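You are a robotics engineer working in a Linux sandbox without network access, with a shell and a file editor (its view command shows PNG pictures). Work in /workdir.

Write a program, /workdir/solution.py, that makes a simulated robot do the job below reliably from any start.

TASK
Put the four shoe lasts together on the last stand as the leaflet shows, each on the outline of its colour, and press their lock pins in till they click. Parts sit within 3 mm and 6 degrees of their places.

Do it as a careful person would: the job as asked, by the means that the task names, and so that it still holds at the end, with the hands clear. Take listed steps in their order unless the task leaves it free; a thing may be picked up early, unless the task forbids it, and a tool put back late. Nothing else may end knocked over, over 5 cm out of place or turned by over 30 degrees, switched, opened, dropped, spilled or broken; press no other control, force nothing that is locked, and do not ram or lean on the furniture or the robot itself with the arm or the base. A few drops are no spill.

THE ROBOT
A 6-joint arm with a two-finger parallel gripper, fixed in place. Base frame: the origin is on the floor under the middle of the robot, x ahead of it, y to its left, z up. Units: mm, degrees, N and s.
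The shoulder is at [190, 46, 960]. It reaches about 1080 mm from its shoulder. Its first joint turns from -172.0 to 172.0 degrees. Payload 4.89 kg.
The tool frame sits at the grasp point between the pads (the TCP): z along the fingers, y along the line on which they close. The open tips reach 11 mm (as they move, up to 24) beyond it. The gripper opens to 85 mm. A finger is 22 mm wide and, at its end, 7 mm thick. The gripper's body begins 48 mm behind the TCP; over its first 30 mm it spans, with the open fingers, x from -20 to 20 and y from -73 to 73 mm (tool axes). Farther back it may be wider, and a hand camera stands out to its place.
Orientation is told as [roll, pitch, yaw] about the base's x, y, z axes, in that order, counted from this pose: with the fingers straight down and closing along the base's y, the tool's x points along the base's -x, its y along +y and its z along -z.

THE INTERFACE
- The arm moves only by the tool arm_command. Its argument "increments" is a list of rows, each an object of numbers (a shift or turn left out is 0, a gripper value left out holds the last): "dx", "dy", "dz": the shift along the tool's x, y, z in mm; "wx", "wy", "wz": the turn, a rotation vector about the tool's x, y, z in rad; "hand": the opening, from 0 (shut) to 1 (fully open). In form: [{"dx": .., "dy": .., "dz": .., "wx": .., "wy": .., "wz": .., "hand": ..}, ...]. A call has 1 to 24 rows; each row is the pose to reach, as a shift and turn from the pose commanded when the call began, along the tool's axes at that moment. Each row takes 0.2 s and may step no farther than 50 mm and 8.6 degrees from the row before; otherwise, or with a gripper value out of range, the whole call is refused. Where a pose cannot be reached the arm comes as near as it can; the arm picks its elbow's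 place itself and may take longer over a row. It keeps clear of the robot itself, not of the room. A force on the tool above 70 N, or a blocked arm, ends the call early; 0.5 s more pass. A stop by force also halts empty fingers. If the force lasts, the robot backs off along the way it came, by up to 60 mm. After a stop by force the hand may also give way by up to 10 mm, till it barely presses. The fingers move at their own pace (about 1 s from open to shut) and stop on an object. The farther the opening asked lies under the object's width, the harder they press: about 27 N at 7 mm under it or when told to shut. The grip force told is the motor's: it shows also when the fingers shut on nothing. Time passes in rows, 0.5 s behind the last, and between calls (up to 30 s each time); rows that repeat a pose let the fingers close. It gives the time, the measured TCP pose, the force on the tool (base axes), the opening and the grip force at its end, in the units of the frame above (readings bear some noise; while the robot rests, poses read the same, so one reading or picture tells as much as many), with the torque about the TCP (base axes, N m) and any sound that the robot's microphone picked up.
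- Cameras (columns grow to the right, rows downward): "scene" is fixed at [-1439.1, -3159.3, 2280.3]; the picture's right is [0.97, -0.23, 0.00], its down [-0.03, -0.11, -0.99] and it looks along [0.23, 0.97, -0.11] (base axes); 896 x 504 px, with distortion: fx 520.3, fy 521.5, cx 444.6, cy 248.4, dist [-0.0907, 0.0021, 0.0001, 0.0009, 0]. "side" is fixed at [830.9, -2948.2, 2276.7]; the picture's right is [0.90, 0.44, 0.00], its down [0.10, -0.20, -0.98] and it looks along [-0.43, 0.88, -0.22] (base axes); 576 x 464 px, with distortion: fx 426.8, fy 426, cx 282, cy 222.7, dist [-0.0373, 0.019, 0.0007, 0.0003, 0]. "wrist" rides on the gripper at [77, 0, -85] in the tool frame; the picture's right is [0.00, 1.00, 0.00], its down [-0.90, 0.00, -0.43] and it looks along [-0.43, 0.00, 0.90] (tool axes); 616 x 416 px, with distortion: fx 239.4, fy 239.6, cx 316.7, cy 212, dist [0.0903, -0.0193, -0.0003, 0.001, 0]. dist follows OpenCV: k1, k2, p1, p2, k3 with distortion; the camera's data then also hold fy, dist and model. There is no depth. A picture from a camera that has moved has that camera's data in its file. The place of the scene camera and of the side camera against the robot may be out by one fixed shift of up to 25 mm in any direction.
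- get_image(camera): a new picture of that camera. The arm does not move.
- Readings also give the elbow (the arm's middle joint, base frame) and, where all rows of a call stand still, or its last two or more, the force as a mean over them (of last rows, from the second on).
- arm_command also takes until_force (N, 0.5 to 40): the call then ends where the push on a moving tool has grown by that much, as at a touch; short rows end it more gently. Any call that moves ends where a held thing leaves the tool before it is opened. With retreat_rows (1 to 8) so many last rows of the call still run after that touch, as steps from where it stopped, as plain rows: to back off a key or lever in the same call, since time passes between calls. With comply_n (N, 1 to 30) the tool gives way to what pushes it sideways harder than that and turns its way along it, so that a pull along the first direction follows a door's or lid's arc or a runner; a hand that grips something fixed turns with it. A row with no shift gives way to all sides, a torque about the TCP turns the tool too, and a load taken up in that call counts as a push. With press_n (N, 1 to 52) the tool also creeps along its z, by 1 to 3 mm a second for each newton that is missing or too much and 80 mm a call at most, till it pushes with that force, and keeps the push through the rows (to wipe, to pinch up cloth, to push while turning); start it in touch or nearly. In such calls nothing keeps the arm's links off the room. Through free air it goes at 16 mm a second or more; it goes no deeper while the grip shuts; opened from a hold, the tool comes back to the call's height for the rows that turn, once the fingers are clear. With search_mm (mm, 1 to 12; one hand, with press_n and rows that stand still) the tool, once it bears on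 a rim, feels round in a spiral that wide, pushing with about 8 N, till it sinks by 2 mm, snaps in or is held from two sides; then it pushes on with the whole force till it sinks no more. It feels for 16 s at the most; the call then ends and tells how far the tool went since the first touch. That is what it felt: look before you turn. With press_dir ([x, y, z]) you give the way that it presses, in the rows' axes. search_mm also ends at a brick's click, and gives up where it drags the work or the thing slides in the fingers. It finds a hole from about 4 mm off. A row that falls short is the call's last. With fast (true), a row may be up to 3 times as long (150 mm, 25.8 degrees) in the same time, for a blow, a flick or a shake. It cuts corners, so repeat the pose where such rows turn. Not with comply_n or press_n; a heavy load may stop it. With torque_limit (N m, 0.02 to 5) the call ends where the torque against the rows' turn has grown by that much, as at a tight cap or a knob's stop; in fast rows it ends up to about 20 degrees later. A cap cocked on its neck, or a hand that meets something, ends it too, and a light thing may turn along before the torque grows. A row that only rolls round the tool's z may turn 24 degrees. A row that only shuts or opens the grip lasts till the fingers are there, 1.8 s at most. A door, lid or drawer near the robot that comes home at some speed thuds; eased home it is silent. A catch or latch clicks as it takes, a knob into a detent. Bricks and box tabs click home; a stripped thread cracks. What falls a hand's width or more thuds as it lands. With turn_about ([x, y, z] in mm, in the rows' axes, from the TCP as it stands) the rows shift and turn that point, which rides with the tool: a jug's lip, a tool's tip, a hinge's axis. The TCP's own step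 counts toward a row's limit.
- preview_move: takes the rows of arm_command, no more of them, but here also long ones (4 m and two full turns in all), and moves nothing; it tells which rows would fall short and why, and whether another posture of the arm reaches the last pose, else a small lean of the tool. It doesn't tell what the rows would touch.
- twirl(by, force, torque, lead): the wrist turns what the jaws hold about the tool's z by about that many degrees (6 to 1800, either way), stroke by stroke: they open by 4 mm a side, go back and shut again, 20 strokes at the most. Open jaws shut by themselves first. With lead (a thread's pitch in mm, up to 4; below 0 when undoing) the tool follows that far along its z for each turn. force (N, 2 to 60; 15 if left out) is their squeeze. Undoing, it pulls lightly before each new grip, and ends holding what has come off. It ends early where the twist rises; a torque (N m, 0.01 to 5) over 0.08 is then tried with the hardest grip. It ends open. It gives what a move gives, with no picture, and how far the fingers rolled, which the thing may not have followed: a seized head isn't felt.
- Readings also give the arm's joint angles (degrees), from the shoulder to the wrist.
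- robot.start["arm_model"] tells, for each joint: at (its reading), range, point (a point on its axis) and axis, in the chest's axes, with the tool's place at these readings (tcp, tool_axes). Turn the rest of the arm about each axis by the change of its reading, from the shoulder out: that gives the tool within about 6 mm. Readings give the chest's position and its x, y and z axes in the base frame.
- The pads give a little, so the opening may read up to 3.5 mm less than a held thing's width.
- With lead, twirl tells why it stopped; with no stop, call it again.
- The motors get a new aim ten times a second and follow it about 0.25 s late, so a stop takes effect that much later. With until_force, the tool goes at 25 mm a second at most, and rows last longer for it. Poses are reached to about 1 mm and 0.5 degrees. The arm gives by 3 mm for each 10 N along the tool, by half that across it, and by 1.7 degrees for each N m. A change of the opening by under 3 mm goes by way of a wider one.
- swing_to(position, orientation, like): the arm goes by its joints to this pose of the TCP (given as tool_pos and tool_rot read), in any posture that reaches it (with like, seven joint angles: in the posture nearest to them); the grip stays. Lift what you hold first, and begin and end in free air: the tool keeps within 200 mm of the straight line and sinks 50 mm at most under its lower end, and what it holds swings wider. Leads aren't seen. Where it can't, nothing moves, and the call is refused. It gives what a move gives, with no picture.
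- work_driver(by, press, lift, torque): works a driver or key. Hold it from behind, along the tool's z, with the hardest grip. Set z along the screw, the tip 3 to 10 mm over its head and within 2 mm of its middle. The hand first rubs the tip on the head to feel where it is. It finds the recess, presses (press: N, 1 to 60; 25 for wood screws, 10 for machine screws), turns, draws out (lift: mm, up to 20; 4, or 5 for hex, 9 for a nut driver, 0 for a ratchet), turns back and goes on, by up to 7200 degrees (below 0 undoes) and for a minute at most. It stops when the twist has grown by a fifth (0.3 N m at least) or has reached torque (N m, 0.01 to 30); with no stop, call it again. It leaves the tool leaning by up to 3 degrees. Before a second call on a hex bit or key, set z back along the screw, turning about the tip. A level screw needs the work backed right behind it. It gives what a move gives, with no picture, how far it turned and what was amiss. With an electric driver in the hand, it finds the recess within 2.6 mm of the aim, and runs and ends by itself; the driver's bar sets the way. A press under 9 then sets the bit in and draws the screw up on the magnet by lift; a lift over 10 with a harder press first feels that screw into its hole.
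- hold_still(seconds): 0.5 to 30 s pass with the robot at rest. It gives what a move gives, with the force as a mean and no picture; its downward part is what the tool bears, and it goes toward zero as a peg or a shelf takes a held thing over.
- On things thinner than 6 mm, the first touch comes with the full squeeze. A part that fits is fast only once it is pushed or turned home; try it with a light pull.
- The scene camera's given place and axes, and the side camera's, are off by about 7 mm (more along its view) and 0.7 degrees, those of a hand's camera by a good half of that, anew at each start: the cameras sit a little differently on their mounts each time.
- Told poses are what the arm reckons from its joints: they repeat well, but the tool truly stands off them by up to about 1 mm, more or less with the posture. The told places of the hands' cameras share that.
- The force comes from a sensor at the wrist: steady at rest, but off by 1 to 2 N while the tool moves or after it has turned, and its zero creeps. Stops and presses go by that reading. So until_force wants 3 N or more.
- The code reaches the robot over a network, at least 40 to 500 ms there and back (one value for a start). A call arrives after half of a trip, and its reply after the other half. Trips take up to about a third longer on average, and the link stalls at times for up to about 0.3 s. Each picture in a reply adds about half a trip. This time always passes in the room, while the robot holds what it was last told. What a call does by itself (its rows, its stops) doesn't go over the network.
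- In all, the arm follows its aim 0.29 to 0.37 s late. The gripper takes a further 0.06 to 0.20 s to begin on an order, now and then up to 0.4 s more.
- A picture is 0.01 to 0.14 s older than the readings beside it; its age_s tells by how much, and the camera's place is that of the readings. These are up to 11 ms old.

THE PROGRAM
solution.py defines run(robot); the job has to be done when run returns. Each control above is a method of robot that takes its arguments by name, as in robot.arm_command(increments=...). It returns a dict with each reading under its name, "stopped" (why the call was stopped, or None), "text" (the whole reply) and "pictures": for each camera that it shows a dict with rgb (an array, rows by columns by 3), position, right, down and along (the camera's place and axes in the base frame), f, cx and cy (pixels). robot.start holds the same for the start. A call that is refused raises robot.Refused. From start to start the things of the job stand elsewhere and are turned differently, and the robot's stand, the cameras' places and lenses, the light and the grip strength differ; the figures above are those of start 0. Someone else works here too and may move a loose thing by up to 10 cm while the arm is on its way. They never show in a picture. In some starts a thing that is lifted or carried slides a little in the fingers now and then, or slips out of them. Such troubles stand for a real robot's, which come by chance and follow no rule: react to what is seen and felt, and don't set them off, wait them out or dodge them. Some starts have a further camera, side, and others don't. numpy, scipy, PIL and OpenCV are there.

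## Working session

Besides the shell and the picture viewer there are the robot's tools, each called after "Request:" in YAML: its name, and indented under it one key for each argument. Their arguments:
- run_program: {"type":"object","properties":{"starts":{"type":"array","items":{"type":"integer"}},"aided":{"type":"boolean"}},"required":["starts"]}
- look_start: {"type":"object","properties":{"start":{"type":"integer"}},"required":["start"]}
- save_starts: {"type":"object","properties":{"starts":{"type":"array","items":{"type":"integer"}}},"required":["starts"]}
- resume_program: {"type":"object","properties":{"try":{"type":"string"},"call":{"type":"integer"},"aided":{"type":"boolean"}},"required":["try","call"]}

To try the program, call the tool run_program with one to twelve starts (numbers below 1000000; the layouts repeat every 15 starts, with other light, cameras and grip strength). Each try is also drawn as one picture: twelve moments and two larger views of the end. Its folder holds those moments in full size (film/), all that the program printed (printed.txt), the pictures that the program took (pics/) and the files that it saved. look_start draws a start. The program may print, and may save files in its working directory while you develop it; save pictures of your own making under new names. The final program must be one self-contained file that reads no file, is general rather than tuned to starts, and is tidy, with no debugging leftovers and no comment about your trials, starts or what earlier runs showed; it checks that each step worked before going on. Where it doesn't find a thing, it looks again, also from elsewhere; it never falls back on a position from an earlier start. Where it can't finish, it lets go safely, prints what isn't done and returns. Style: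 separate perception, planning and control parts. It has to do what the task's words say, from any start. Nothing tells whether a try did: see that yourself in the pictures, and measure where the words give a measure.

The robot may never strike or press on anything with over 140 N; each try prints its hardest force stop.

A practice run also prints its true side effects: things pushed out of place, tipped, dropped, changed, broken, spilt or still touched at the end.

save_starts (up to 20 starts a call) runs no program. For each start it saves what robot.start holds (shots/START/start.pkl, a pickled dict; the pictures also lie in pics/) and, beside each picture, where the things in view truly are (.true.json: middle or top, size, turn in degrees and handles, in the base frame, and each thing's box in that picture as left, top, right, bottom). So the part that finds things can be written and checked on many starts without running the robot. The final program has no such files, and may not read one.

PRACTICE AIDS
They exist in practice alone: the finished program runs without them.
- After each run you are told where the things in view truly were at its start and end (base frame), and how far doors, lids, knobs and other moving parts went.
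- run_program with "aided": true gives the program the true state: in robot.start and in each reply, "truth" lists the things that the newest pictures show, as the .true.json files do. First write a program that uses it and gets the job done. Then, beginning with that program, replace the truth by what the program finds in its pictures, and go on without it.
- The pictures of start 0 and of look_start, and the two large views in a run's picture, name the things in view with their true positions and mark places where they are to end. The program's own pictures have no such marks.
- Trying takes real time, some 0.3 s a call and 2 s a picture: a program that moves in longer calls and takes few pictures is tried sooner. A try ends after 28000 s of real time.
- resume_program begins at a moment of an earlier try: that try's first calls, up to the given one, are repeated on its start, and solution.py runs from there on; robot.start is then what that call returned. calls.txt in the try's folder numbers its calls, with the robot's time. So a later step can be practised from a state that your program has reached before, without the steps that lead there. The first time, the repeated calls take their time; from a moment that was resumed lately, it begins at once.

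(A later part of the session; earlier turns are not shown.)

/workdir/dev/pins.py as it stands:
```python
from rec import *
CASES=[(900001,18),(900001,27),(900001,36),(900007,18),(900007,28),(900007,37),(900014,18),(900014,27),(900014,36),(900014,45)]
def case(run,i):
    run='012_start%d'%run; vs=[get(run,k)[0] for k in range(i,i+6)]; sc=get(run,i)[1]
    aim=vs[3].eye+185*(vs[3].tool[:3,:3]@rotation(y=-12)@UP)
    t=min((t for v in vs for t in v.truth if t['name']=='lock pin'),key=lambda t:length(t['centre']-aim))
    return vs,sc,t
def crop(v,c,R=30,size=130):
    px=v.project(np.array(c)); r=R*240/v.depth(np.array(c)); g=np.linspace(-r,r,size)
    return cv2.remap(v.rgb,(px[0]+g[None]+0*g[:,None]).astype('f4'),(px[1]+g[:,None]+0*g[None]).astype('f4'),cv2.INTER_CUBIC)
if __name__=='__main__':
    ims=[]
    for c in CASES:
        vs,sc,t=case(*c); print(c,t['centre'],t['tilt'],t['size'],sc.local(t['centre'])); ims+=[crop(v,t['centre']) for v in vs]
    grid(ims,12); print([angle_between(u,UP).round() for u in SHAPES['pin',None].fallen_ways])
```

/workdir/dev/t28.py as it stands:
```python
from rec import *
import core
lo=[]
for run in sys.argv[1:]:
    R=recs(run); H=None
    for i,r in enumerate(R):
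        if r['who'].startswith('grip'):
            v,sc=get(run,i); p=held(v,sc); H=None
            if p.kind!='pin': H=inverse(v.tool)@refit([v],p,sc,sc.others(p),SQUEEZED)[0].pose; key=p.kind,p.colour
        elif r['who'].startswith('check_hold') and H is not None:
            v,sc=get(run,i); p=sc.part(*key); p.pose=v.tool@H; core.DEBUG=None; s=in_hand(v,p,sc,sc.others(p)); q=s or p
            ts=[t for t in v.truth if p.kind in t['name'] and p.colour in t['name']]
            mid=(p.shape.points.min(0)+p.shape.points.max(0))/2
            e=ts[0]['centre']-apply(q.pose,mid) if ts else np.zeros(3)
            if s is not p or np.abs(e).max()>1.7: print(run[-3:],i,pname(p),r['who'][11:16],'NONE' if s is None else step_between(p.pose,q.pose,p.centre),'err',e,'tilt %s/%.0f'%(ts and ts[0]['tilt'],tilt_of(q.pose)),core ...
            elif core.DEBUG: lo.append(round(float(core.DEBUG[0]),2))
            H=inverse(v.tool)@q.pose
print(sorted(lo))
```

```bash
cd /workdir && cat src/60_kin.py src/62_room.py src/64_grasps.py
```

```text
# ======================================================================================
# Planning: the arm's reach
# ======================================================================================

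class Kinematics:
    """Closed-form joint angles of the arm in its elbow-up posture."""

    def __init__(self, start):
        model = start["arm_model"]
        point, axis = np.array(model["point"]), np.array(model["axis"])
        self.base = np.array(start["chest position"]) + point[0]
        self.upper_arm = length(np.cross(point[3] - point[1], axis[1]))
        self.forearm = length(np.cross(point[4] - point[3], axis[1]))
        self.side_offset = (point[5] - point[0]) @ axis[1]
        self.wrist_link = abs((point[6] - point[5]) @ axis[5])
        self.hand_length = (np.array(model["tcp"]) - point[5]) @ axis[6]
        self.roll_limit = model["range"][6][1] - 3.0

    def solve(self, tool):
        """The last joint's angle and points along the wrist and forearm, or None if out of reach."""
        x_axis, y_axis, z_axis = tool[:3, :3].T
        wrist = tool[:3, 3] - self.hand_length * z_axis - self.base
        if length(wrist[:2]) < 270:
            return None
        first = heading(wrist) - np.degrees(np.arcsin(self.side_offset / length(wrist[:2])))
        ahead, left, _ = rotation(z=first).T
        link = unit(np.cross(z_axis, left))
        joint = wrist - self.wrist_link * link - self.side_offset * left
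        a, b, span = self.upper_arm, self.forearm, length(joint)
        bend = np.degrees(np.arccos(np.clip((span ** 2 - a * a - b * b) / (2 * a * b), -1, 1)))
        if not 18 < bend < 152 or abs(z_axis @ left) > 0.93 or joint @ ahead < 150:
            return None
        raised = np.arctan2(joint[2], joint @ ahead) + np.arccos((span ** 2 + a * a - b * b) / (2 * a * span))
        elbow = a * (np.cos(raised) * ahead + np.sin(raised) * UP)
        roll = np.degrees(np.arctan2(y_axis @ link, -x_axis @ link))
        spots = [wrist, wrist - self.wrist_link * link, joint + 60 * left, joint,
                 0.75 * joint + 0.25 * elbow]
        return roll, np.array(spots) + self.base

    def reaches(self, tool, spare=0.0):
        solution = self.solve(tool)
        return solution is not None and abs(solution[0]) <= self.roll_limit - spare

    def bearing(self, position):
        """The heading of a place from the first joint's axis."""
        return heading(position - self.base)

    def neutral_yaw(self, position):
        """The yaw of a downward tool at which the last joint stands in its middle."""
        distance = max(length((position - self.base)[:2]), 2 * self.side_offset)
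        return self.bearing(position) - np.degrees(np.arcsin(self.side_offset / distance))

    def coordinates(self, tool):
        """Position, lean and yaw; the yaw is unwrapped so that it tells the last joint's side."""
        lean = least_turn(-UP, tool[:3, 2])
        yaw = heading(-rotation(*lean).T @ tool[:3, 0])
        solution = self.solve(tool)
        near = self.neutral_yaw(tool[:3, 3]) - (solution[0] if solution else 0.0)
        return np.r_[tool[:3, 3], lean[:2], near + wrapped(yaw - near)]

    def between(self, start, goal, stride=40.0, turn=7.5):
        """Poses from just after start to goal that never roll the last joint past its stops."""
        a, b = self.coordinates(start), self.coordinates(goal)
        angle = length((b - a)[3:5]) + abs((b - a)[5])
        count = max(1, int(np.ceil(max(length((b - a)[:3]) / stride, angle / turn) - 1e-6)))
        return [frame(c[:3], rotation(c[3], c[4]) @ tool_axes(c[5]))
                for c in np.linspace(a, b, count + 1)[1:]]


def looking_at(target, axes, distance, slant=12.0):
    """The tool pose whose camera sees a target at this distance, slanted to the tool's z."""
    ray = rotation(y=-slant) @ UP
    return frame(target - axes @ (CAMERA_ON_TOOL[:3, 3] + distance * ray), axes)


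# ======================================================================================
# Planning: room for the hand
# ======================================================================================

OUTWARD = np.vstack([circle(np.cos(np.radians(rise)), np.sin(np.radians(rise)), count)
                     for rise, count in ((0, 32), (14, 16), (28, 16), (45, 12), (65, 8), (90, 1))])
FIXED_BOXES = [STAND_BOX, BENCH_BOX,
               ((-600, -800, -12), (-436, 1500, 1500)),  # the wall behind
               ((-600, -800, -12), (1500, -626, 1500)),  # the wall at the green end
               ((-432, 604, -12), (270, 690, 20)),  # other work, low at first
               ((-432, 690, -12), (270, 1500, 110)),
               ((-432, 680, -12), (-140, 1500, 260))]
ARM_RADIUS, BODY_BERTH, AMPLE = 62.0, 4.0, 25.0


@lru_cache(maxsize=None)
def hand_points(gap):
    """Points all over the hand in the tool frame, and the berth to be given to each."""
    fingers = np.vstack([filled(solid, 6.0 if len(solid) < 12 else 11.0) for solid in finger_solids(gap)])
    body = np.vstack([box_points(low, high, 20.0) for low, high in BODY_BOXES])
    return np.vstack([fingers, body]), np.r_[np.zeros(len(fingers)), np.full(len(body), BODY_BERTH)]


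class Obstacle:
    """The convex hull of a thing, with all the space beneath it."""

    def __init__(self, pose, corners):
        points = apply(pose, corners)
        self.normals = OUTWARD @ rotation(z=heading(pose[:3, 0])).T
        self.offsets = (points @ self.normals.T).max(0)
        self.low, self.high = np.r_[points.min(0)[:2], -np.inf], points.max(0)

    def distances(self, points):
        return (points @ self.normals.T - self.offsets).max(1)


class Room:
    """The free space over the bench. A pose that is free can be reached from straight above."""

    def __init__(self, scene, kinematics, without=()):
        self.kinematics = kinematics
        things = [(scene.stand, box_corners(*box)) for box in FIXED_BOXES]
        things += [(scene.leaflet, LEAFLET), (scene.block, box_corners(*BLOCK_BOX))]
        things += [(part.pose, part.shape.hull) for part in scene.others(*without)]
        self.obstacles = [Obstacle(pose, corners) for pose, corners in things if pose is not None]

    def clearance(self, tool, gap, load=None, also=()):
        """How near the arm, the hand and a load (points in the tool frame) come to anything."""
        if not self.kinematics.reaches(tool):
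            return -np.inf
        points, berths = hand_points(round(gap))
        groups = [(apply(tool, points), berths), (self.kinematics.solve(tool)[1], ARM_RADIUS)]
        if load is not None:
            groups.append((apply(tool, load), 0.0))
        least = AMPLE
        for points, berths in groups:
            low, high = points.min(0) - np.max(berths), points.max(0) + np.max(berths)
            for obstacle in itertools.chain(also, self.obstacles):
                if max((obstacle.low - high).max(), (low - obstacle.high).max()) < least:
                    least = min(least, (obstacle.distances(points) - berths).min())
        return least

    def opening(self, part, grasp):
        """The finger gap that leaves most play round a part, and what tightness costs; or None."""
        tool = part.pose @ grasp.pose
        if not self.kinematics.reaches(shifted(tool, UP * 45), spare=3) or self.clearance(tool, grasp.width) < 0.8:
            return None
        itself = [Obstacle(part.pose, part.shape.hull)]
        best, most = None, 1.0
        for gap in np.unique(np.minimum(grasp.width + np.array([6, 10, 15, 22, 32, 44]), FULL_GAP)):
            play = min(self.clearance(shifted(tool, UP * 4), gap, also=itself), 7.0)
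            if play > most + 0.3:
                best, most = gap, play
            elif best is not None:
                break
        return None if best is None else (best, 14 / most - 2)

    def raised(self, tool, height):
        """The tool lifted to a height and, where it must be, drawn in till the arm reaches it."""
        lifted = shifted(tool, UP * max(height - tool[2, 3], 0))
        inward = unit((self.kinematics.base - tool[:3, 3]) * [1, 1, 0])
        options = (shifted(lifted, inward * draw) for draw in range(0, 200, 4))
        return next((pose for pose in options if self.kinematics.reaches(pose)), lifted)

    def route(self, start, goal, gap, load=None, height=0.0):
        """Way-points up from start, across at this height or more, and down to goal; or None."""
        height = max(height, min(start[2, 3], goal[2, 3]))
        options = [(rise + detour, way) for rise in (0, 25, 40, 60, 80, 100, 130, 170, 220, 280)
                   for detour, way in self._crossings(*(self.raised(pose, height + rise) for pose in (start, goal)))]
        best, most = None, 0.0
        for _, way in sorted(options, key=lambda option: option[0]):
            legs = (self.kinematics.between(a, b, 20, 6) for a, b in zip(way, way[1:]))
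            nearest = AMPLE
            for pose in itertools.chain(way, itertools.chain.from_iterable(legs)):
                nearest = min(nearest, self.clearance(pose, gap, load))
                if nearest <= most + 1.5:
                    break
            else:
                best, most = way + [goal], nearest
            if most >= 17:
                break
        return best

    def _crossings(self, start, goal):
        """The straight way and some that bend towards the middle of the arm's reach, with costs."""
        def drawn(pose, share):
            outward = (pose[:3, 3] - self.kinematics.base) * [1, 1, 0]
            return shifted(pose, share * (580 * unit(outward) - outward))

        yield 0, [start, goal]
        for share in (0.25, 0.6):
            yield 90 + 150 * share, [start, drawn(start, share), goal]
            yield 90 + 150 * share, [start, drawn(goal, share), goal]
            yield 130 + 150 * share, [start, drawn(start, share), drawn(goal, share), goal]
        poses = self.kinematics.between(start, goal)
        yield 200, [start, drawn(poses[(len(poses) - 1) // 2], 1.0), goal]

    def viewpoints(self, target, distance, count, tool, taken=()):
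        """Free poses that see a target from sides as unlike as can be, in a handy order."""
        neutral, bearing = self.kinematics.neutral_yaw(target), self.kinematics.bearing(target)
        poses = [looking_at(target, tool_axes(neutral + yaw, lean, towards), distance)
                 for yaw in range(-150, 151, 30)
                 for lean, towards in ((0, 0), (18, neutral + yaw), (20, bearing), (35, bearing))]
        poses = [pose for pose in poses if self.clearance(pose, FULL_GAP) >= 20]
        sights = [apply(pose, CAMERA_ON_TOOL[:3, 3]) - target for pose in poses]
        yaws = [self.kinematics.coordinates(pose)[5] - self.kinematics.coordinates(tool)[5] for pose in poses]
        used, chosen = [view.eye - target for view in taken], []

        def worth(k):
            novelty = min([angle_between(sights[k], sight) for sight in used] + [40])
            return novelty - abs(yaws[k]) / 25 - 0.6 * max(angle_between(sights[k], UP) - 28, 0)

        for _ in range(min(count, len(poses))):
            chosen.append(max(set(range(len(poses))) - set(chosen), key=worth))
            used.append(sights[chosen[-1]])
        backwards = sum(yaws[k] for k in chosen) < 0
        return [poses[k] for k in sorted(chosen, key=yaws.__getitem__, reverse=backwards)]


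# ======================================================================================
# Planning: grasps and moves
# ======================================================================================

@dataclass
class Hold:
    """Where the pads meet a part: the line on which they close and a point on that line."""
    axis: tuple
    point: tuple
    depth: float  # how far the finger tips reach beyond the point, at most
    cost: float
    firm: bool = True  # whether the part can be fitted from this hold


def level_axis(turn):
    return rotation(z=turn)[:, 0]


HOLDS = {
    "heel": [Hold(level_axis(0), (-20, 0, 42), 11, 0), Hold(level_axis(0), (-20, 0, 54), 9, 1),
             Hold(level_axis(90), (-9, 0, 40), 12, 3), Hold(level_axis(90), (-9, 0, 54), 9, 4),
             Hold(UP, (-18, 0, 34), 10, 6, False)],
    "forepart": [Hold(level_axis(90), (x, 0, 9), 14, abs(x - 46) / 6) for x in (46, 36, 56)]
    + [Hold(UP, (46, 0, 11), 10, 6, False)],
    "instep": [Hold(level_axis(90), (19, 0, 7), 14, 0), Hold(level_axis(90), (13, 0, 9), 14, 1),
               Hold(level_axis(90), (29, 0, 6), 14, 2), Hold(level_axis(90), (6, 0, 24), 10, 4, False),
               Hold(UP, (4, 0, 23), 10, 5, False)]
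    + [Hold(level_axis(turn), (3, 0, 41), 5, 5, False) for turn in (-54, -27, 0, 27, 54)],
    "pin": [Hold(level_axis(turn), PIN_HEAD, 4, 0) for turn in range(0, 180, 15)]
    + [Hold(level_axis(turn), (0, 0, 7), 3, 4, False) for turn in range(0, 180, 15)]}
SOLE = {"heel": 0.0, "forepart": 0.0, "instep": 0.0, "pin": 13.0}  # the fingers stay above this
TIP_CLEARANCE, PAD_HALF_WIDTH = 2.0, 11.0
LEANS = (0, 10, -10, 20, -20, 30, -30, 38, -38, 46, -46, 54, -54)


@dataclass
class Grasp:
    pose: np.ndarray  # the tool's, in the part's frame
    width: float
    cost: float
    firm: bool

    @property
    def lean(self):
        return angle_between(self.pose[:3, 2], -UP)


@dataclass
class Move:
    """A part to be brought to a pose: fitted into a last, parked on the bench or raked along it."""
    action: str
    part: Part
    grasp: Grasp
    gap: float
    goal: np.ndarray
    cost: float


def pinched(shape, pad, inset=0.0):
    """From where to where a shape lies between the pads; pad is the pose of their tips."""
    x, y, z = apply(inverse(pad), shape.skin).T
    between = y[(np.abs(x) <= PAD_HALF_WIDTH - inset) & (z <= -inset) & (z >= -37)]
    return (between.min(), between.max()) if len(between) else (0.0, 0.0)


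def grasps_of(part, hold, floors):
    """The grasps of one hold: at each lean, and as deep as each floor under the tips allows."""
    axes, scale = part.pose[:3, :3], SCALE.get(part.colour, 1.0)
    point, up = np.array(hold.point) * [scale, scale, 1], axes[2]
    slope = abs(90 - angle_between(hold.axis, up))
    for lean in LEANS if slope < 38 else ():
        along = rotation(*np.multiply(hold.axis, lean)) @ unit(np.cross(hold.axis, np.cross(hold.axis, up)))
        across = np.cross(hold.axis, along)

        def deepest(normal, height):
            spare = height - TIP_CLEARANCE - PAD_HALF_WIDTH * abs(across @ normal)
            return min(spare / max(-along @ normal, 1e-3), hold.depth)

        sag = np.sin(np.radians(slope)) * (np.ptp(part.shape.hull @ hold.axis) / 2 + 12)
        depths = [deepest(up, apply(part.pose, point)[2] - floor - sag) for floor in floors]
        depths.append(min(depths[0], deepest(UP, point[2] - SOLE[part.kind])))
        for depth in np.unique(np.round(depths, 1)):
            pad = frame(point + depth * along, np.c_[across, hold.axis, along])
            low, high = pinched(part.shape, pad)
            taper = (high - low - np.ptp(pinched(part.shape, pad, 3.0))) / 3
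            if 7 < high - low < FULL_GAP - 8 and taper < 1.25:
                tool = pad @ frame((0, (low + high) / 2, -finger_reach(high - low)))
                cost = hold.cost + 2 * taper ** 2 + abs(lean) / 10 + slope / 6 + (max(depths) - depth) / 6
                for turn in (0, 180):
                    yield Grasp(tool @ frame(axes=rotation(z=turn)), high - low, cost, hold.firm)


class Planner:
    """Chooses how to get a part nearer to its place."""

    def __init__(self, scene, kinematics, spoiled_grasps):
        self.scene, self.kinematics, self.spoiled_grasps = scene, kinematics, spoiled_grasps

    def next_move(self, kind):
        """The best move for any loose part of a kind: fitting it if that can be done; or None."""
        empty = [colour for colour in COLOURS if self.scene.occupant(kind, colour) is None]

        def place_for(part):
            places = [self.scene.place(kind, colour) for colour in empty if part.colour in (colour, None)]
            return min(places, key=lambda place: length(place[:3, 3] - part.centre))

        jobs = [(part, place_for(part)) for part in self.scene.parts if part.kind == kind and not part.placed]
        for moves in ((self.fitting(*job) for job in jobs),
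                      (self.parking(other) for job in jobs for other in self._in_the_way(*job)),
                      (self.parking(part) for part, _ in jobs if not self._is_handy(part)),
                      (self.raking(part) for part, _ in jobs),
                      (self.clearing(*job) for job in jobs),
                      (self.parking(part) for part, _ in jobs)):
            best = min(filter(None, moves), key=lambda move: move.cost, default=None)
            if best is not None:
                return best
        return None

    def _in_the_way(self, part, place):
        """The loose parts that lie where this one has to go."""
        way = Obstacle(shifted(place, (ENTRY[part.kind] + 30) * UP), part.shape.hull)
        return [other for other in self.scene.others(part)
                if not other.placed and way.distances(other.points).min() < 3]

    def _is_handy(self, part):
        """Whether a part stands upright, within easy reach and with room all round it."""
        spot = np.r_[part.centre[:2], self.scene.ground(part.centre)]
        return tilt_of(part.pose) < 3 and self._within_reach(spot) and self._space_at(spot[None], part)[0] > 70

    def _within_reach(self, spots):
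        return np.abs(length((spots - self.kinematics.base)[..., :2]) - 665) < 185

    def _space_at(self, spots, part):
        obstacles = Room(self.scene, self.kinematics, [part]).obstacles
        return np.min([thing.distances(spots) for thing in obstacles if thing.high[2] > spots[0, 2] + 5], 0)

    def _roll_cost(self, tool):
        solution = self.kinematics.solve(tool)
        return np.inf if solution is None else (solution[0] / 200) ** 2

    def _grasps(self, part):
        """The grasps that the arm reaches, best first; those like spoiled ones count as worse."""
        floors = self.scene.floors(part.centre, 55)
        grasps = [grasp for hold in HOLDS[part.kind] for grasp in grasps_of(part, hold, floors)]
        for grasp in grasps:
            grasp.cost += self._roll_cost(part.pose @ grasp.pose)
            grasp.cost += sum(1.0 for other in self.spoiled_grasps[part.name]
                              if np.allclose(other.pose[:3, :3], grasp.pose[:3, :3], atol=0.3))
        return sorted((grasp for grasp in grasps if grasp.cost < np.inf), key=lambda grasp: grasp.cost)

    def _best(self, action, part, goals_for):
        """The cheapest move over all grasps, where goals_for(grasp) lists poses with their costs."""
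        room, best = Room(self.scene, self.kinematics, [part]), None
        for grasp in self._grasps(part):
            if best is not None and grasp.cost >= best.cost - 0.3:
                break
            goals = goals_for(grasp)
            pick = room.opening(part, grasp) if goals else None
            for goal, extra in goals if pick else ():
                cost = grasp.cost + pick[1] + extra + self._roll_cost(goal @ grasp.pose)
                if cost < (best.cost if best else np.inf):
                    release = room.opening(part.at(goal), grasp)
                    if release and (best is None or cost + release[1] < best.cost):
                        best = Move(action, part, grasp, pick[0], goal, cost + release[1])
        return best

    def fitting(self, part, place):
        """The best move straight into the part's place, or None. A pin is let go a little above it."""
        ways = list(itertools.product((4, 10), range(0, 360, 45))) if part.kind == "pin" else [(0, 0)]

        def goals_for(grasp):
            if not grasp.firm or grasp.lean > (50 if part.kind == "pin" else 35):
                return []
            return [(place @ frame(lift * UP, rotation(z=turn)), (grasp.lean / 20) ** 2 + lift / 5)
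                    for lift, turn in ways]

        return None if self._in_the_way(part, place) else self._best("fit", part, goals_for)

    def free_spots(self, part):
        """Places on the bench within easy reach that have room all round, the handiest first."""
        lattice = bench_lattice(self.scene, 0, 16.0).reshape(-1, 3)
        spots = lattice[within(self.scene.local(lattice), BENCH_BOX, -75) & self._within_reach(lattice)]
        way = length(spots - part.centre)
        worth = np.minimum(self._space_at(spots, part), 110) - way / 25 - np.maximum(100 - way, 0)
        chosen = []
        for _ in range(4):
            chosen.append((spots[worth.argmax()], (110 - worth.max()) / 10))
            worth[length(spots - chosen[-1][0]) < 60] = -1e3
        return chosen

    def parking(self, part):
        """The best move to a free spot on which the part stands, or lies nearer to standing."""
        spots, shape = self.free_spots(part), part.shape

        def goals_for(grasp):
            goals = []
            for up, cost in rests_for(shape, grasp, tilt_of(part.pose)):
                level = rotation(*least_turn(part.pose[:3, :3] @ up, UP)) @ part.pose[:3, :3]
                for turn in range(-180, 180, 45):
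                    axes = rotation(z=turn + heading(self.scene.stand[:3, 1]) - heading(level[:, 1])) @ level
                    goals += [(resting(part.kind, part.colour, axes, spot, spot[2]).pose, cost + far + (turn / 100) ** 2)
                              for spot, far in spots]
            return sorted(goals, key=lambda goal: goal[1])

        return self._best("park", part, goals_for)

    def raking(self, part):
        """A pull with the finger tips that brings a far part nearer to the robot, or None."""
        room, itself = Room(self.scene, self.kinematics, [part]), [Obstacle(part.pose, part.shape.hull)]
        gap, moves = 24.0, []
        excess = length((part.centre - self.kinematics.base)[:2]) - 860
        for turn, lean in itertools.product((0, 20, -20, 40, -40), (0, 15, 25, 33, 40)) if excess > 0 else ():
            outward = self.kinematics.bearing(part.centre) + turn
            axes, away = tool_axes(outward, lean, outward), level_axis(outward)
            tools = (frame(part.centre + away * behind + UP * PAD_HALF_WIDTH * abs(axes[2, 0])
                           - axes[:, 2] * finger_reach(gap), axes) for behind in range(20, 90, 3))
            start = next((tool for tool in tools if room.clearance(tool, gap, also=itself) > 4), None)
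            if start is not None:
                grasp = Grasp(inverse(part.pose) @ start, gap, 0.0, False)
                load = apply(inverse(start), part.points + 8 * UP)
                strokes = list(itertools.takewhile(
                    lambda way: room.clearance(shifted(start, -way * away), gap, load) > 3, range(10, int(excess) + 50, 10)))
                if len(strokes) >= 4:
                    cost = abs(turn) / 20 + lean / 20 - strokes[-1] / 20
                    moves.append(Move("rake", part, grasp, gap, shifted(part.pose, -strokes[-1] * away), cost))
        return min(moves, key=lambda move: move.cost, default=None)

    def clearing(self, part, place):
        """A move that takes another part out of this one's way, or None."""
        spots = [part.centre, part.at(place).centre]

        def distance(other):
            return min(length(other.points - spot).min() for spot in spots)

        near = [other for other in self.scene.others(part) if not other.placed and distance(other) < 110]
        return next(filter(None, map(self.parking, sorted(near, key=distance))), None)


def rests_for(shape, grasp, tilt):
    """Directions in a held shape that may point up when it is set down, each with its cost."""
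    back = -grasp.pose[:3, 2]
    if grasp.lean <= max(LEANS):
        return [(UP, (grasp.lean / 22) ** 2)]
    rests = [(up, 8 + angle_between(up, UP) / 15 + (angle_between(up, back) / 22) ** 2)
             for up in shape.fallen_ways
             if angle_between(up, back) <= max(LEANS) and angle_between(up, UP) < tilt - 20]
    nearest_upright = rotation(*(max(LEANS) * unit(np.cross(back, UP)))) @ back
    if not rests and angle_between(shape.settled(nearest_upright), UP) < 10:
        return [(nearest_upright, 20 + angle_between(nearest_upright, UP) / 3)]
    return rests
```

```bash
cd /workdir && cat src/45_pins.py; cat dev/chaos.py dev/sh.sh dev/t27.py; ls runs
```

```text
# ======================================================================================
# Perception: lock pins
# ======================================================================================

PIN_HEAD = np.array([0.0, 0.0, (PIN_SHANK + PIN_LENGTH) / 2])
SPOT_SPACING = 2.0


def pin_edges(pin, eye):
    """Points on the edges of a pin that can be seen from a place, and the edges' directions."""
    sight = apply(inverse(pin.pose), eye) - PIN_HEAD
    rise = sight[2] / max(length(sight[:2]), 1e-6)
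    ring = circle(1.0, 0.0, 28)
    round_it, front = np.cross(UP, ring), ring[:, 0] > 0.1
    rims = [(PIN_RADIUS - 0.8, PIN_LENGTH - 0.1, front & (rise > -5) | (rise > 0.1)),
            (PIN_RADIUS, PIN_SHANK, front & (rise < 5) | (rise < -0.1))]
    points = [ring[shown] * radius + UP * z for radius, z, shown in rims]
    directions = [round_it[shown] for _, _, shown in rims]
    if abs(rise) < 2:
        sides = [(0, side * PIN_RADIUS, z) for z in (24, 28) for side in (-1, 1)]
        sides += [(0, side * SHANK_RADIUS, z) for side in (-1, 1)
                  for z in np.arange(1.5, PIN_SHANK - 12 * max(rise, 0.1), 3.0)]
        points += [np.reshape(sides, (-1, 3)), ring[front][::3] * SHANK_RADIUS]
        directions += [np.tile(UP, (len(sides), 1)), round_it[front][::3]]
    facing = pin.pose @ frame(axes=rotation(z=heading(sight)))
    return apply(facing, np.vstack(points)), np.vstack(directions) @ facing[:3, :3].T


def pin_outline(view, pin):
    """A pin's edge points: in space, in the picture, and their normals there."""
    points, directions = pin_edges(pin, view.eye)
    pixels = view.project(points)
    return points, pixels, unit(view.project(points + 0.05 * directions) - pixels)[:, ::-1] * [1, -1]


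def pin_scores(views, hidden, pin, shifts=np.zeros((1, 3))):
    """How much of a pin's edges the views show, 1 being about all, for each shift of it."""
    total = 0.0
    for view, mask in zip(views, hidden):
        _, pixels, normals = pin_outline(view, pin)
        pixels = pixels + (view.project(pin.centre + shifts) - view.project(pin.centre))[:, None]
        doubled = np.c_[normals[:, 0] ** 2 - normals[:, 1] ** 2, 2 * normals.prod(1)]
        match = (sample(view.edge_field, pixels) * doubled).sum(-1)
        total = total + ((match - 0.08) * view.shows(pixels, mask)).sum(1)
    return total / (22 * len(views))


def fit_pin(views, hidden, pin, freedom, reaches=(2.0, 1.5, 1.0, 1.0), axes=np.eye(3)):
    """The pin moved onto the nearest sharp edges, and its score."""
    first, stiffness = pin, stiffness_of(freedom, axes)
    for reach in reaches:
        offsets = np.arange(-reach - 1.5, reach + 1.6, 0.5)
        rows, misses = [], []
        for view, mask in zip(views, hidden):
            points, pixels, normals = pin_outline(view, pin)
            profile = profile_pixels(pixels, normals, offsets)
            slopes = np.abs(ndimage.gaussian_filter1d(sample(view.grey, profile), 1.0, order=1, mode="nearest"))
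            index, miss = peak_offsets(slopes, offsets, 3, 3, 0.5)
            sharpness = np.minimum(slopes[np.arange(len(points)), index] / 6, 1) * view.shows(profile, mask).all(1)
            rows.append(view.edge_rows(points, normals, pin.centre) * sharpness[:, None])
            misses.append(miss * sharpness)
        weight, pull = normal_equations(np.vstack(rows), np.concatenate(misses), reach / 2)
        back = step_between(pin.pose, first.pose, pin.centre)
        step = np.linalg.solve(weight + stiffness + 0.01 * np.eye(6), pull + stiffness @ back)
        pin = pin.at(nudged(pin.pose, step, pin.centre))
    return pin, pin_scores(views, hidden, pin)[0]


def pin_screening(view, scene, others):
    """Pixels whose edges are not those of a loose pin."""
    keys = [apply(scene.stand, box_corners((-35, y - 4, 0), (-15, y + 4, 8))) for y in PLACE_Y.values()]
    return grown(np.any([view.silhouette(*others), view.hand] + [view.cover(key) for key in keys], axis=0), 2)


def rim_likeness(edges, _):
    """How much of a level head's rim lies round each point of the lattice."""
    dx, dy = np.meshgrid(*[np.arange(-8, 9) * SPOT_SPACING] * 2, indexing="ij")
    band = np.exp(-0.5 * ((np.hypot(dx, dy) - PIN_RADIUS) / 1.3) ** 2)
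    return sum(cv2.filter2D(edges[..., k], -1, band / band.sum() * wave(2 * np.arctan2(dy, dx)))
               for k, wave in enumerate((np.cos, np.sin)))


def knot_likeness(edges, shown):
    """How many more edges of mixed directions lie round each point than farther off."""
    def blurred(field, size):
        return cv2.GaussianBlur(field, (0, 0), size / SPOT_SPACING)

    mixed = blurred(length(edges), 9) - length(blurred(edges, 9))
    return mixed - blurred(mixed * shown, 35) / (blurred(1.0 * shown, 35) + 1e-3)


def pin_spots(views, hidden, scene, height, likeness):
    """The places at a height over the bench that look most like a pin, the likeliest first."""
    lattice = bench_lattice(scene, height, SPOT_SPACING)
    total, weights = 0.0, 0.15
    for view, mask in zip(views, hidden):
        pixels = view.project(lattice)
        shown = view.shows(pixels, mask) & (view.depth(lattice) > 30)
        gx, gy = np.gradient(np.log(sample(cv2.GaussianBlur(view.grey, (0, 0), 0.7), pixels) + 25))
        edges = np.dstack([gx * gx - gy * gy, 2 * gx * gy]) * (shown / (gx * gx + gy * gy + 0.03 ** 2))[..., None]
        weight = shown * steepness(view, lattice) * (300 / length(lattice - view.eye)) ** 2
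        total, weights = total + weight * likeness(edges, shown), weights + weight
    score = total / weights
    score[within(apply(inverse(scene.leaflet), lattice), ((-400, -211), (98, 211)))] = 0
    peaks = (score == ndimage.maximum_filter(score, 19)) & (score > 0.12) & within(scene.local(lattice), BENCH_BOX)
    return list(lattice[peaks][np.argsort(-score[peaks])])


def identify_pin(views, hidden, spot, scene, stance):
    """The pin in this stance, with its head near a spot, that fits best, and its score."""
    shape = SHAPES["pin", None]
    shifts = box_points((-13.5, -13.5, 0), (13.5, 13.5, 0), 1.5)
    if stance is STANDING:
        turns = [np.eye(3)]
    elif stance is FALLEN:
        tilts = {round(angle_between(up, UP) / 3) * 3 for up in shape.fallen_ways}
        turns = [rotation(z=yaw) @ rotation(y=tilt)
                 for tilt in tilts for yaw in range(0, 360 if tilt < 170 else 1, 12)]
    else:
        turns = [rotation(*least_turn(UP, axis)) for axis in sphere_directions(150)]
        shifts = box_points((-12, -12, -2), (12, 12, 2), 2.0)
    guesses = []
    for axes, floor in itertools.product(turns, scene.floors(spot, 25)):
        pin = resting("pin", None, axes, spot + axes @ (shape.centre - PIN_HEAD), floor)
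        scores = pin_scores(views, hidden, pin, shifts)
        guesses.append((pin.at(shifted(pin.pose, shifts[scores.argmax()])), scores.max()))
    pins = [pin for pin, _ in sorted(guesses, key=lambda guess: -guess[1])[:6]]
    if stance is LEANING:
        pins += [pin.at(pin.pose @ frame(2 * PIN_HEAD, rotation(x=180))) for pin in pins]
    pin, score = max((fit_pin(views, hidden, pin, stance.freedom) for pin in pins), key=lambda fit: fit[1])
    return pin, score - stance.doubt / 3


def pin_at(views, hidden, spot, scene):
    """The pin near a spot and its score, or None.

    A standing pin is known from afar; any other only from close by, seen from several sides.
    """
    chosen = best_views(views, spot, 5)
    masks = [hidden[views.index(view)] for view in chosen]
    close = sum(length(view.eye - spot) < 310 for view in chosen) > 1
    propped = len(scene.floors(spot, 25)) > 1 or any(length(part.points - spot).min() < 35 for part in scene.parts)
    best = None
    for stance, possible, enough in ((STANDING, chosen, 0.36), (FALLEN, close, 0.55),
                                     (LEANING, close and propped, 0.55)):
        if possible and (best is None or best[1] < 0.8):
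            fit = identify_pin(chosen, masks, spot, scene, stance)
            if fit[1] > max(enough, best[1] if best else 0):
                best = fit
    return best


def find_pins(views, scene):
    """Adds to the scene the pins that it lacks and that the views show; returns doubtful spots."""
    ranked = []
    for height, likeness in ((PIN_LENGTH - 1, rim_likeness), (PIN_RADIUS, knot_likeness)):
        if len(scene.pins) == len(COLOURS):
            return []
        hidden = [pin_screening(view, scene, scene.parts) for view in views]
        spots = pin_spots(views, hidden, scene, height, likeness)[:8 - len(scene.pins)]
        ranked += enumerate(spots)
        fits = filter(None, (pin_at(views, hidden, spot, scene) for spot in spots))
        for pin, _ in sorted(fits, key=lambda fit: -fit[1]):
            if len(scene.pins) < len(COLOURS) and all(length(pin.centre - other.centre) > 22 for other in scene.pins):
                scene.parts.append(pin)
    return [spot for _, spot in sorted(ranked, key=lambda item: item[0])
            if all(length(spot - pin.centre) > 30 for pin in scene.pins)]



import os
START = int(os.getcwd().split('start')[-1]) if 'start' in os.getcwd() else 0
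RNG = np.random.default_rng(START)
def drop(job, part, height, tilt, where=None):
    lo = job.lookout; pl = Planner(lo.scene, job.arm.kinematics)
    m = pl.parking(part)
    if m is None or m.grasp.lean > 15: return False
    h = Handler(lo, m); h.approach(); h.grip()
    goal = m.goal if where is None else shifted(m.goal, apply(lo.scene.stand, where) - m.goal[:3, 3])
    c = apply(goal, part.shape.centre)
    for k in range(40):
        g = shifted(nudged(goal, np.r_[0, 0, 0, level_axis(RNG.uniform(0, 360)) * tilt], c), UP * height)
        if h.room.clearance(g @ inverse(h.held), 85) > 10 and h.room.route(job.arm.aim, g @ inverse(h.held), job.arm.gap, apply(h.held, part.shape.hull)): break
        tilt *= 0.97
    h.carry_over(g); job.arm.grip(85); h.withdraw(); lo.lose(part)
    return True
if 900000 <= START < 910000:
    def work(self):
        lo = self.lookout; lo.begin(); sc = lo.scene
        for part in sc.pins + [sc.part(k, COLOURS[RNG.integers(4)]) for k in KINDS]:
            try:
                if drop(self, part, RNG.uniform(30, 60) if part.kind == 'pin' else 90, RNG.uniform(10, 50) if part.kind == 'pin' else 70):
                    lead = lo.leads[0]; views = lo.look_at(lead, 240, 3)
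                    ts = [t for r in REC[-3:] for t in r['truth'] if part.kind in t['name'] and (part.colour or 'lock') in t['name']]
                    ts = [t for t in ts if all(length(t['centre'] - q.centre) > 20 for q in sc.parts)]
                    lo.update(views); lo.leads = []
                    if ts:
                        t = min(ts, key=lambda t: length(t['centre'] - lead)); print('%s t%d d%d' % (pname(part), t['tilt'], length(t['centre'] - lead)))
                        if part.kind == 'pin':
                            lo.look_at(np.array(t['centre']), 185, 3); sc.parts.append(Part('pin', None, frame(t['centre'] - 15 * UP)))
            except Mishap as e: print(e)
    Job.work = work
    is_gone = lambda *a: False
#!/bin/bash
# sh.sh RUN PATTERN BEFORE COUNT [NTH]
f=$(ls -d /workdir/runs/*start$1 | tail -1)/log.txt; n=$(grep -n -- "$2" $f | sed -n "${5:-1}p" | cut -d: -f1)
sed -n "$((n-$3)),+$4p" $f | sed -E 's/the force on the tool changed/F/; s/<carry_out[a-z_<]*//; s/<advance[a-z_<]*//; s/ +/ /g; s/\[ /[/g; s/(short \[[^ ]+ [^ ]+ [^ ]+)[^]]*/\1/' | cut -c1-170
from pins import *
np.set_printoptions(precision=2)
run='014_start105'
good=[p for p in get(run,139)[1].pins if not p.placed][0]; bad=[p for p in get(run,60)[1].pins if tilt_of(p.pose)>90][0]
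ims=[]
for grp in ((15,16,17),(18,19,20),(21,22,23),(33,34,35),(36,37,38),(130,131,132),(133,134,135),(136,137,138)):
    vs=[get(run,i)[0] for i in grp]; sc=get(run,grp[0])[1]; sc.parts=[p for p in sc.parts if length(p.centre-good.centre)>20]
    hid=[pin_screening(v,sc,sc.parts) for v in vs]
    o=[]
    for h,l in ((30,rim_likeness),(12.5,knot_likeness)):
        sp=pin_spots(vs,hid,sc,h,l); d=[length((s-good.centre)[:2]) for s in sp]; o.append((int(np.argmin(d)),round(min(d))))
    s=sp[o[1][0]]; t=time.time(); p,q=identify_pin(vs,hid,s,sc,LEANING)
    print(grp,o,'good %.2f bad %.2f'%(fit_pin(vs,hid,good,ANY_WAY)[1],fit_pin(vs,hid,bad,ANY_WAY)[1]),'id t%.0f %.2f %.1fs'%(tilt_of(p.pose),q+.04,time.time()-t))
    if grp[0] in (33,36,130): ims+=[crop(v,good.centre,size=170) for v in vs]+[draw(v,good,R=30,size=170) for v in vs]+[draw(v,bad,R=30,size=170) for v in vs]
grid(ims,9)
002_start12
003_start12
004_start12
005_start12
006_start12
007_start27
007_start42
008_start27
009_start45
009_start46
009_start47
009_start48
010_start49
010_start50
010_start51
010_start52
010_start53
010_start54
010_start55
010_start56
010_start57
010_start58
010_start59
011_start61
011_start63
012_start12
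012_start64
012_start66
012_start67
012_start70
012_start900001
012_start900007
012_start900014
013_start67
014_start101
014_start103
014_start105
014_start107
```

```bash
cd /workdir/dev && export OMP_NUM_THREADS=1 && (python t28.py 014_start101 014_start103 > /tmp/a.txt & python t28.py 014_start105 014_start107 012_start70 013_start67 > /tmp/b.txt; wait; cat /tmp/a.txt /tmp/b.txt)
```

```text
101 16 bh carry [-0.1  0.4  0.4  0.6 -0.1 -0.6] err [-0.3  0.6  0.1] tilt 0/0 0.81 0.97 -8.0 -9.4
101 17 bh enter [-0.  -0.3 -0.4 -0.1  0.   0.2] err [-0.2  0.6  0.1] tilt 0/1 0.84 1.00 -8.2 -9.9
101 46 bf carry [-0.   0.   1.4  0.2 -5.9  0. ] err [ 0.3  0.8 -0.5] tilt 0/1 0.70 1.00 -0.5 -8.2
101 64 gi carry [-0.5  0.   0.1 -0.7 -0.2 -0.2] err [-0.2  0.1  0. ] tilt 2/1 0.64 0.77 -4.8 -6.2
101 84 oi enter NONE err [0.3 0.6 0. ] tilt 1/1 0.00 0.00 0.0 0.0
103 83 gi carry [ 2.5 -0.1 -3.9  4.  -5.2 -0.5] err [-1.1 -0.1 -0.8] tilt 8/7 0.08 0.87 43.4 -6.3
[0.66, 0.68, 0.71, 0.76, 0.8, 0.84, 0.85, 0.86, 0.88, 0.88, 0.88]
105 112 oi carry [ 2.2  0.5 -4.5  3.9 -6.3 -1. ] err [-0.1 -0.4  0.2] tilt 9/8 0.07 0.99 76.5 -6.8
107 32 oh carry [-0.1  0.5 -3.2 -1.7  3.2 -0.7] err [ 1.  -1.2  1. ] tilt 4/3 0.34 0.98 4.5 -8.4
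107 33 oh carry [-0.  0. -0.  0.  0.  0.] err [ 0.1 -1.9  0.9] tilt 2/0 None
107 51 gf carry [ 1.   0.1  0.4 -1.   2.9  1.2] err [ 0.1  0.1 -0.4] tilt 4/3 0.66 0.96 -3.7 -7.0
107 66 yf carry [-0.7 -0.1 -0.4  0.3  4.1 -0.3] err [ 0.2 -1.1 -0.1] tilt 5/4 0.77 1.00 -4.9 -8.9
107 74 gi carry NONE err [ -2.6  13.6 -35.5] tilt 0/0 0.01 0.27 67.6 24.6
107 75 gi enter NONE err [ -2.1  13.3 -36.1] tilt 0/0 0.03 0.33 71.6 8.5
107 89 oi carry [ 0.4 -0.3 -1.1  0.5 -1.3 -0. ] err [-0.5  0.  -0.3] tilt 1/1 0.42 0.94 1.6 -1.3
t70 35 yh carry [0. 0. 0. 0. 0. 0.] err [-1.7 -0.9 -0.3] tilt 0/0 None
t70 67 gi fit NONE err [-0.1  0.1 -0.6] tilt 1/0 0.53 0.53 -1.4 -2.6
t70 71 bi fit NONE err [-0.3 -0.3 -0.5] tilt 0/0 0.57 0.49 -0.1 -2.3
t70 73 bi fit NONE err [-0.5 -0.1 -0.6] tilt 4/4 0.49 0.55 8.5 6.4Traceback (most recent call last):
  File "/workdir/dev/t28.py", line 5, in <module>
    R=recs(run); H=None
  File "/workdir/dev/rec.py", line 8, in recs
    if run not in _C: _C[run]=pickle.load(open(sorted(glob.glob(f'/workdir/runs/*{run}/rec.pk' if '_' in str(run) else f'/workdir/runs/*_start{run}/rec.pk'))[-1],'rb'))
                                               ~~~~~~~~~~~~~~~~~~~~~~~~~~~~~~~~~~~~~~~~~~~~~~~~~~~~~~~~~~~~~~~~~~~~~~~~~~~~~~~~~~~~~~~~~~~~~~~~~~~~~~~~~~~~~~^^^^
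IndexError: list index out of range
```

```bash
cd /workdir/dev && export OMP_NUM_THREADS=1 && python rec.py held 014_start101 81 82 83 84 85 && ./sh.sh 101 "LOOK 84" 12 22
```

```text
 lower<approach t617 [63.8 354.1 11.8] short [-0.1 -0.3 -0.] F [0. -0.4 -0.5] gap 60.1 0.1 
 grip<grip<fit t619 [63.8 354.5 12.1] short [0. -0.4 0.3] F [0.1 -0.2 -0.9] gap 43.3 29.5 
 LOOK 82 grip<fit
 refit grip<fit oi score 1.00 [0.2 -0.5 -0.2 0.2 0. -0.2] TRUE-me [0.7 0.4 0. ] yaw 0 tilt 0/0
 carry<carry_over<fit t623 [80.3 132.1 112.3] short [0.1 -0.1 -0.5] F [-1.4 -2.2 -2.6] gap 43.3 29.2 
 LOOK 83 check_hold<carry_over<fit
 refit in_hand<check_hold<carry_over oi score 0.88 [-0.1 -0.1 0. -0. 0. -0. ] TRUE-me [0.7 0.3 0.3] yaw 0 tilt 0/0
 enter<fit t626 [20.9 131.1 108.6] short [-0.5 0.9 -0.2] F [-1.3 -1.7 -2.4] gap 43.3 29.5 
 lower<enter<fit t628 [19.9 132.6 97.2] short [0.5 -0.6 0.4] F [-0.4 0.1 -0.4] gap 43.3 29.6 
 lower<enter<fit t630 [20. 132.6 92.6] short [0.4 -0.7 6.8] F [0.3 -0.1 0.4] gap 43.3 30.0 row 6: F 
 feel_in<enter<fit t646 [23. 132.3 46.8] short [-2.1 -0.1 -45.8] F [1.3 -0.1 1.3] gap 43.3 28.3 row 2: it sank and bears again, or is 
!! feel
 LOOK 84 check_hold<enter<fit
 refit in_hand<check_hold<enter oi score 0.00 [-0. 0. 0. 0. 0. 0.] TRUE-me [0.3 0.6 0. ] yaw -0 tilt 1/1
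 lower<set_down<fit t649 [20.3 132.2 46.6] short [0.1 -0.2 2.3] F [-0.5 -0.2 5.8] gap 43.3 28.8 
 grip<release<fit t651 [20.3 132.2 46.6] short [0. 0. 0.] F [-0.2 0.5 -0.2] gap 58.1 0.1 
 withdraw<release<fit t653 [20.5 132.3 124.4] short [-0.2 -0.1 -2.2] F [-0.1 0.1 -0.2] gap 58.1 0.2 
 LOOK 85 fit
 travel<_views_from<look_at t660 [-7.1 31.6 205.5] short [1.3 -0. -0.2] F [4.6 4.2 4.9] gap 85.0 0.1 
 LOOK 86 _views_from<look_at<inspect
 travel<_views_from<look_at t666 [2.1 -3.5 208.9] short [-0.5 0.5 -0.4] F [0.2 0.4 0.3] gap 85.0 0.0 
 LOOK 87 _views_from<look_at<inspect
 travel<_views_from<look_at t674 [-11.9 -25.9 205.9] short [0.3 0. 0.2] F [-4.1 -3.8 -4.4] gap 85.0 0.0 
```

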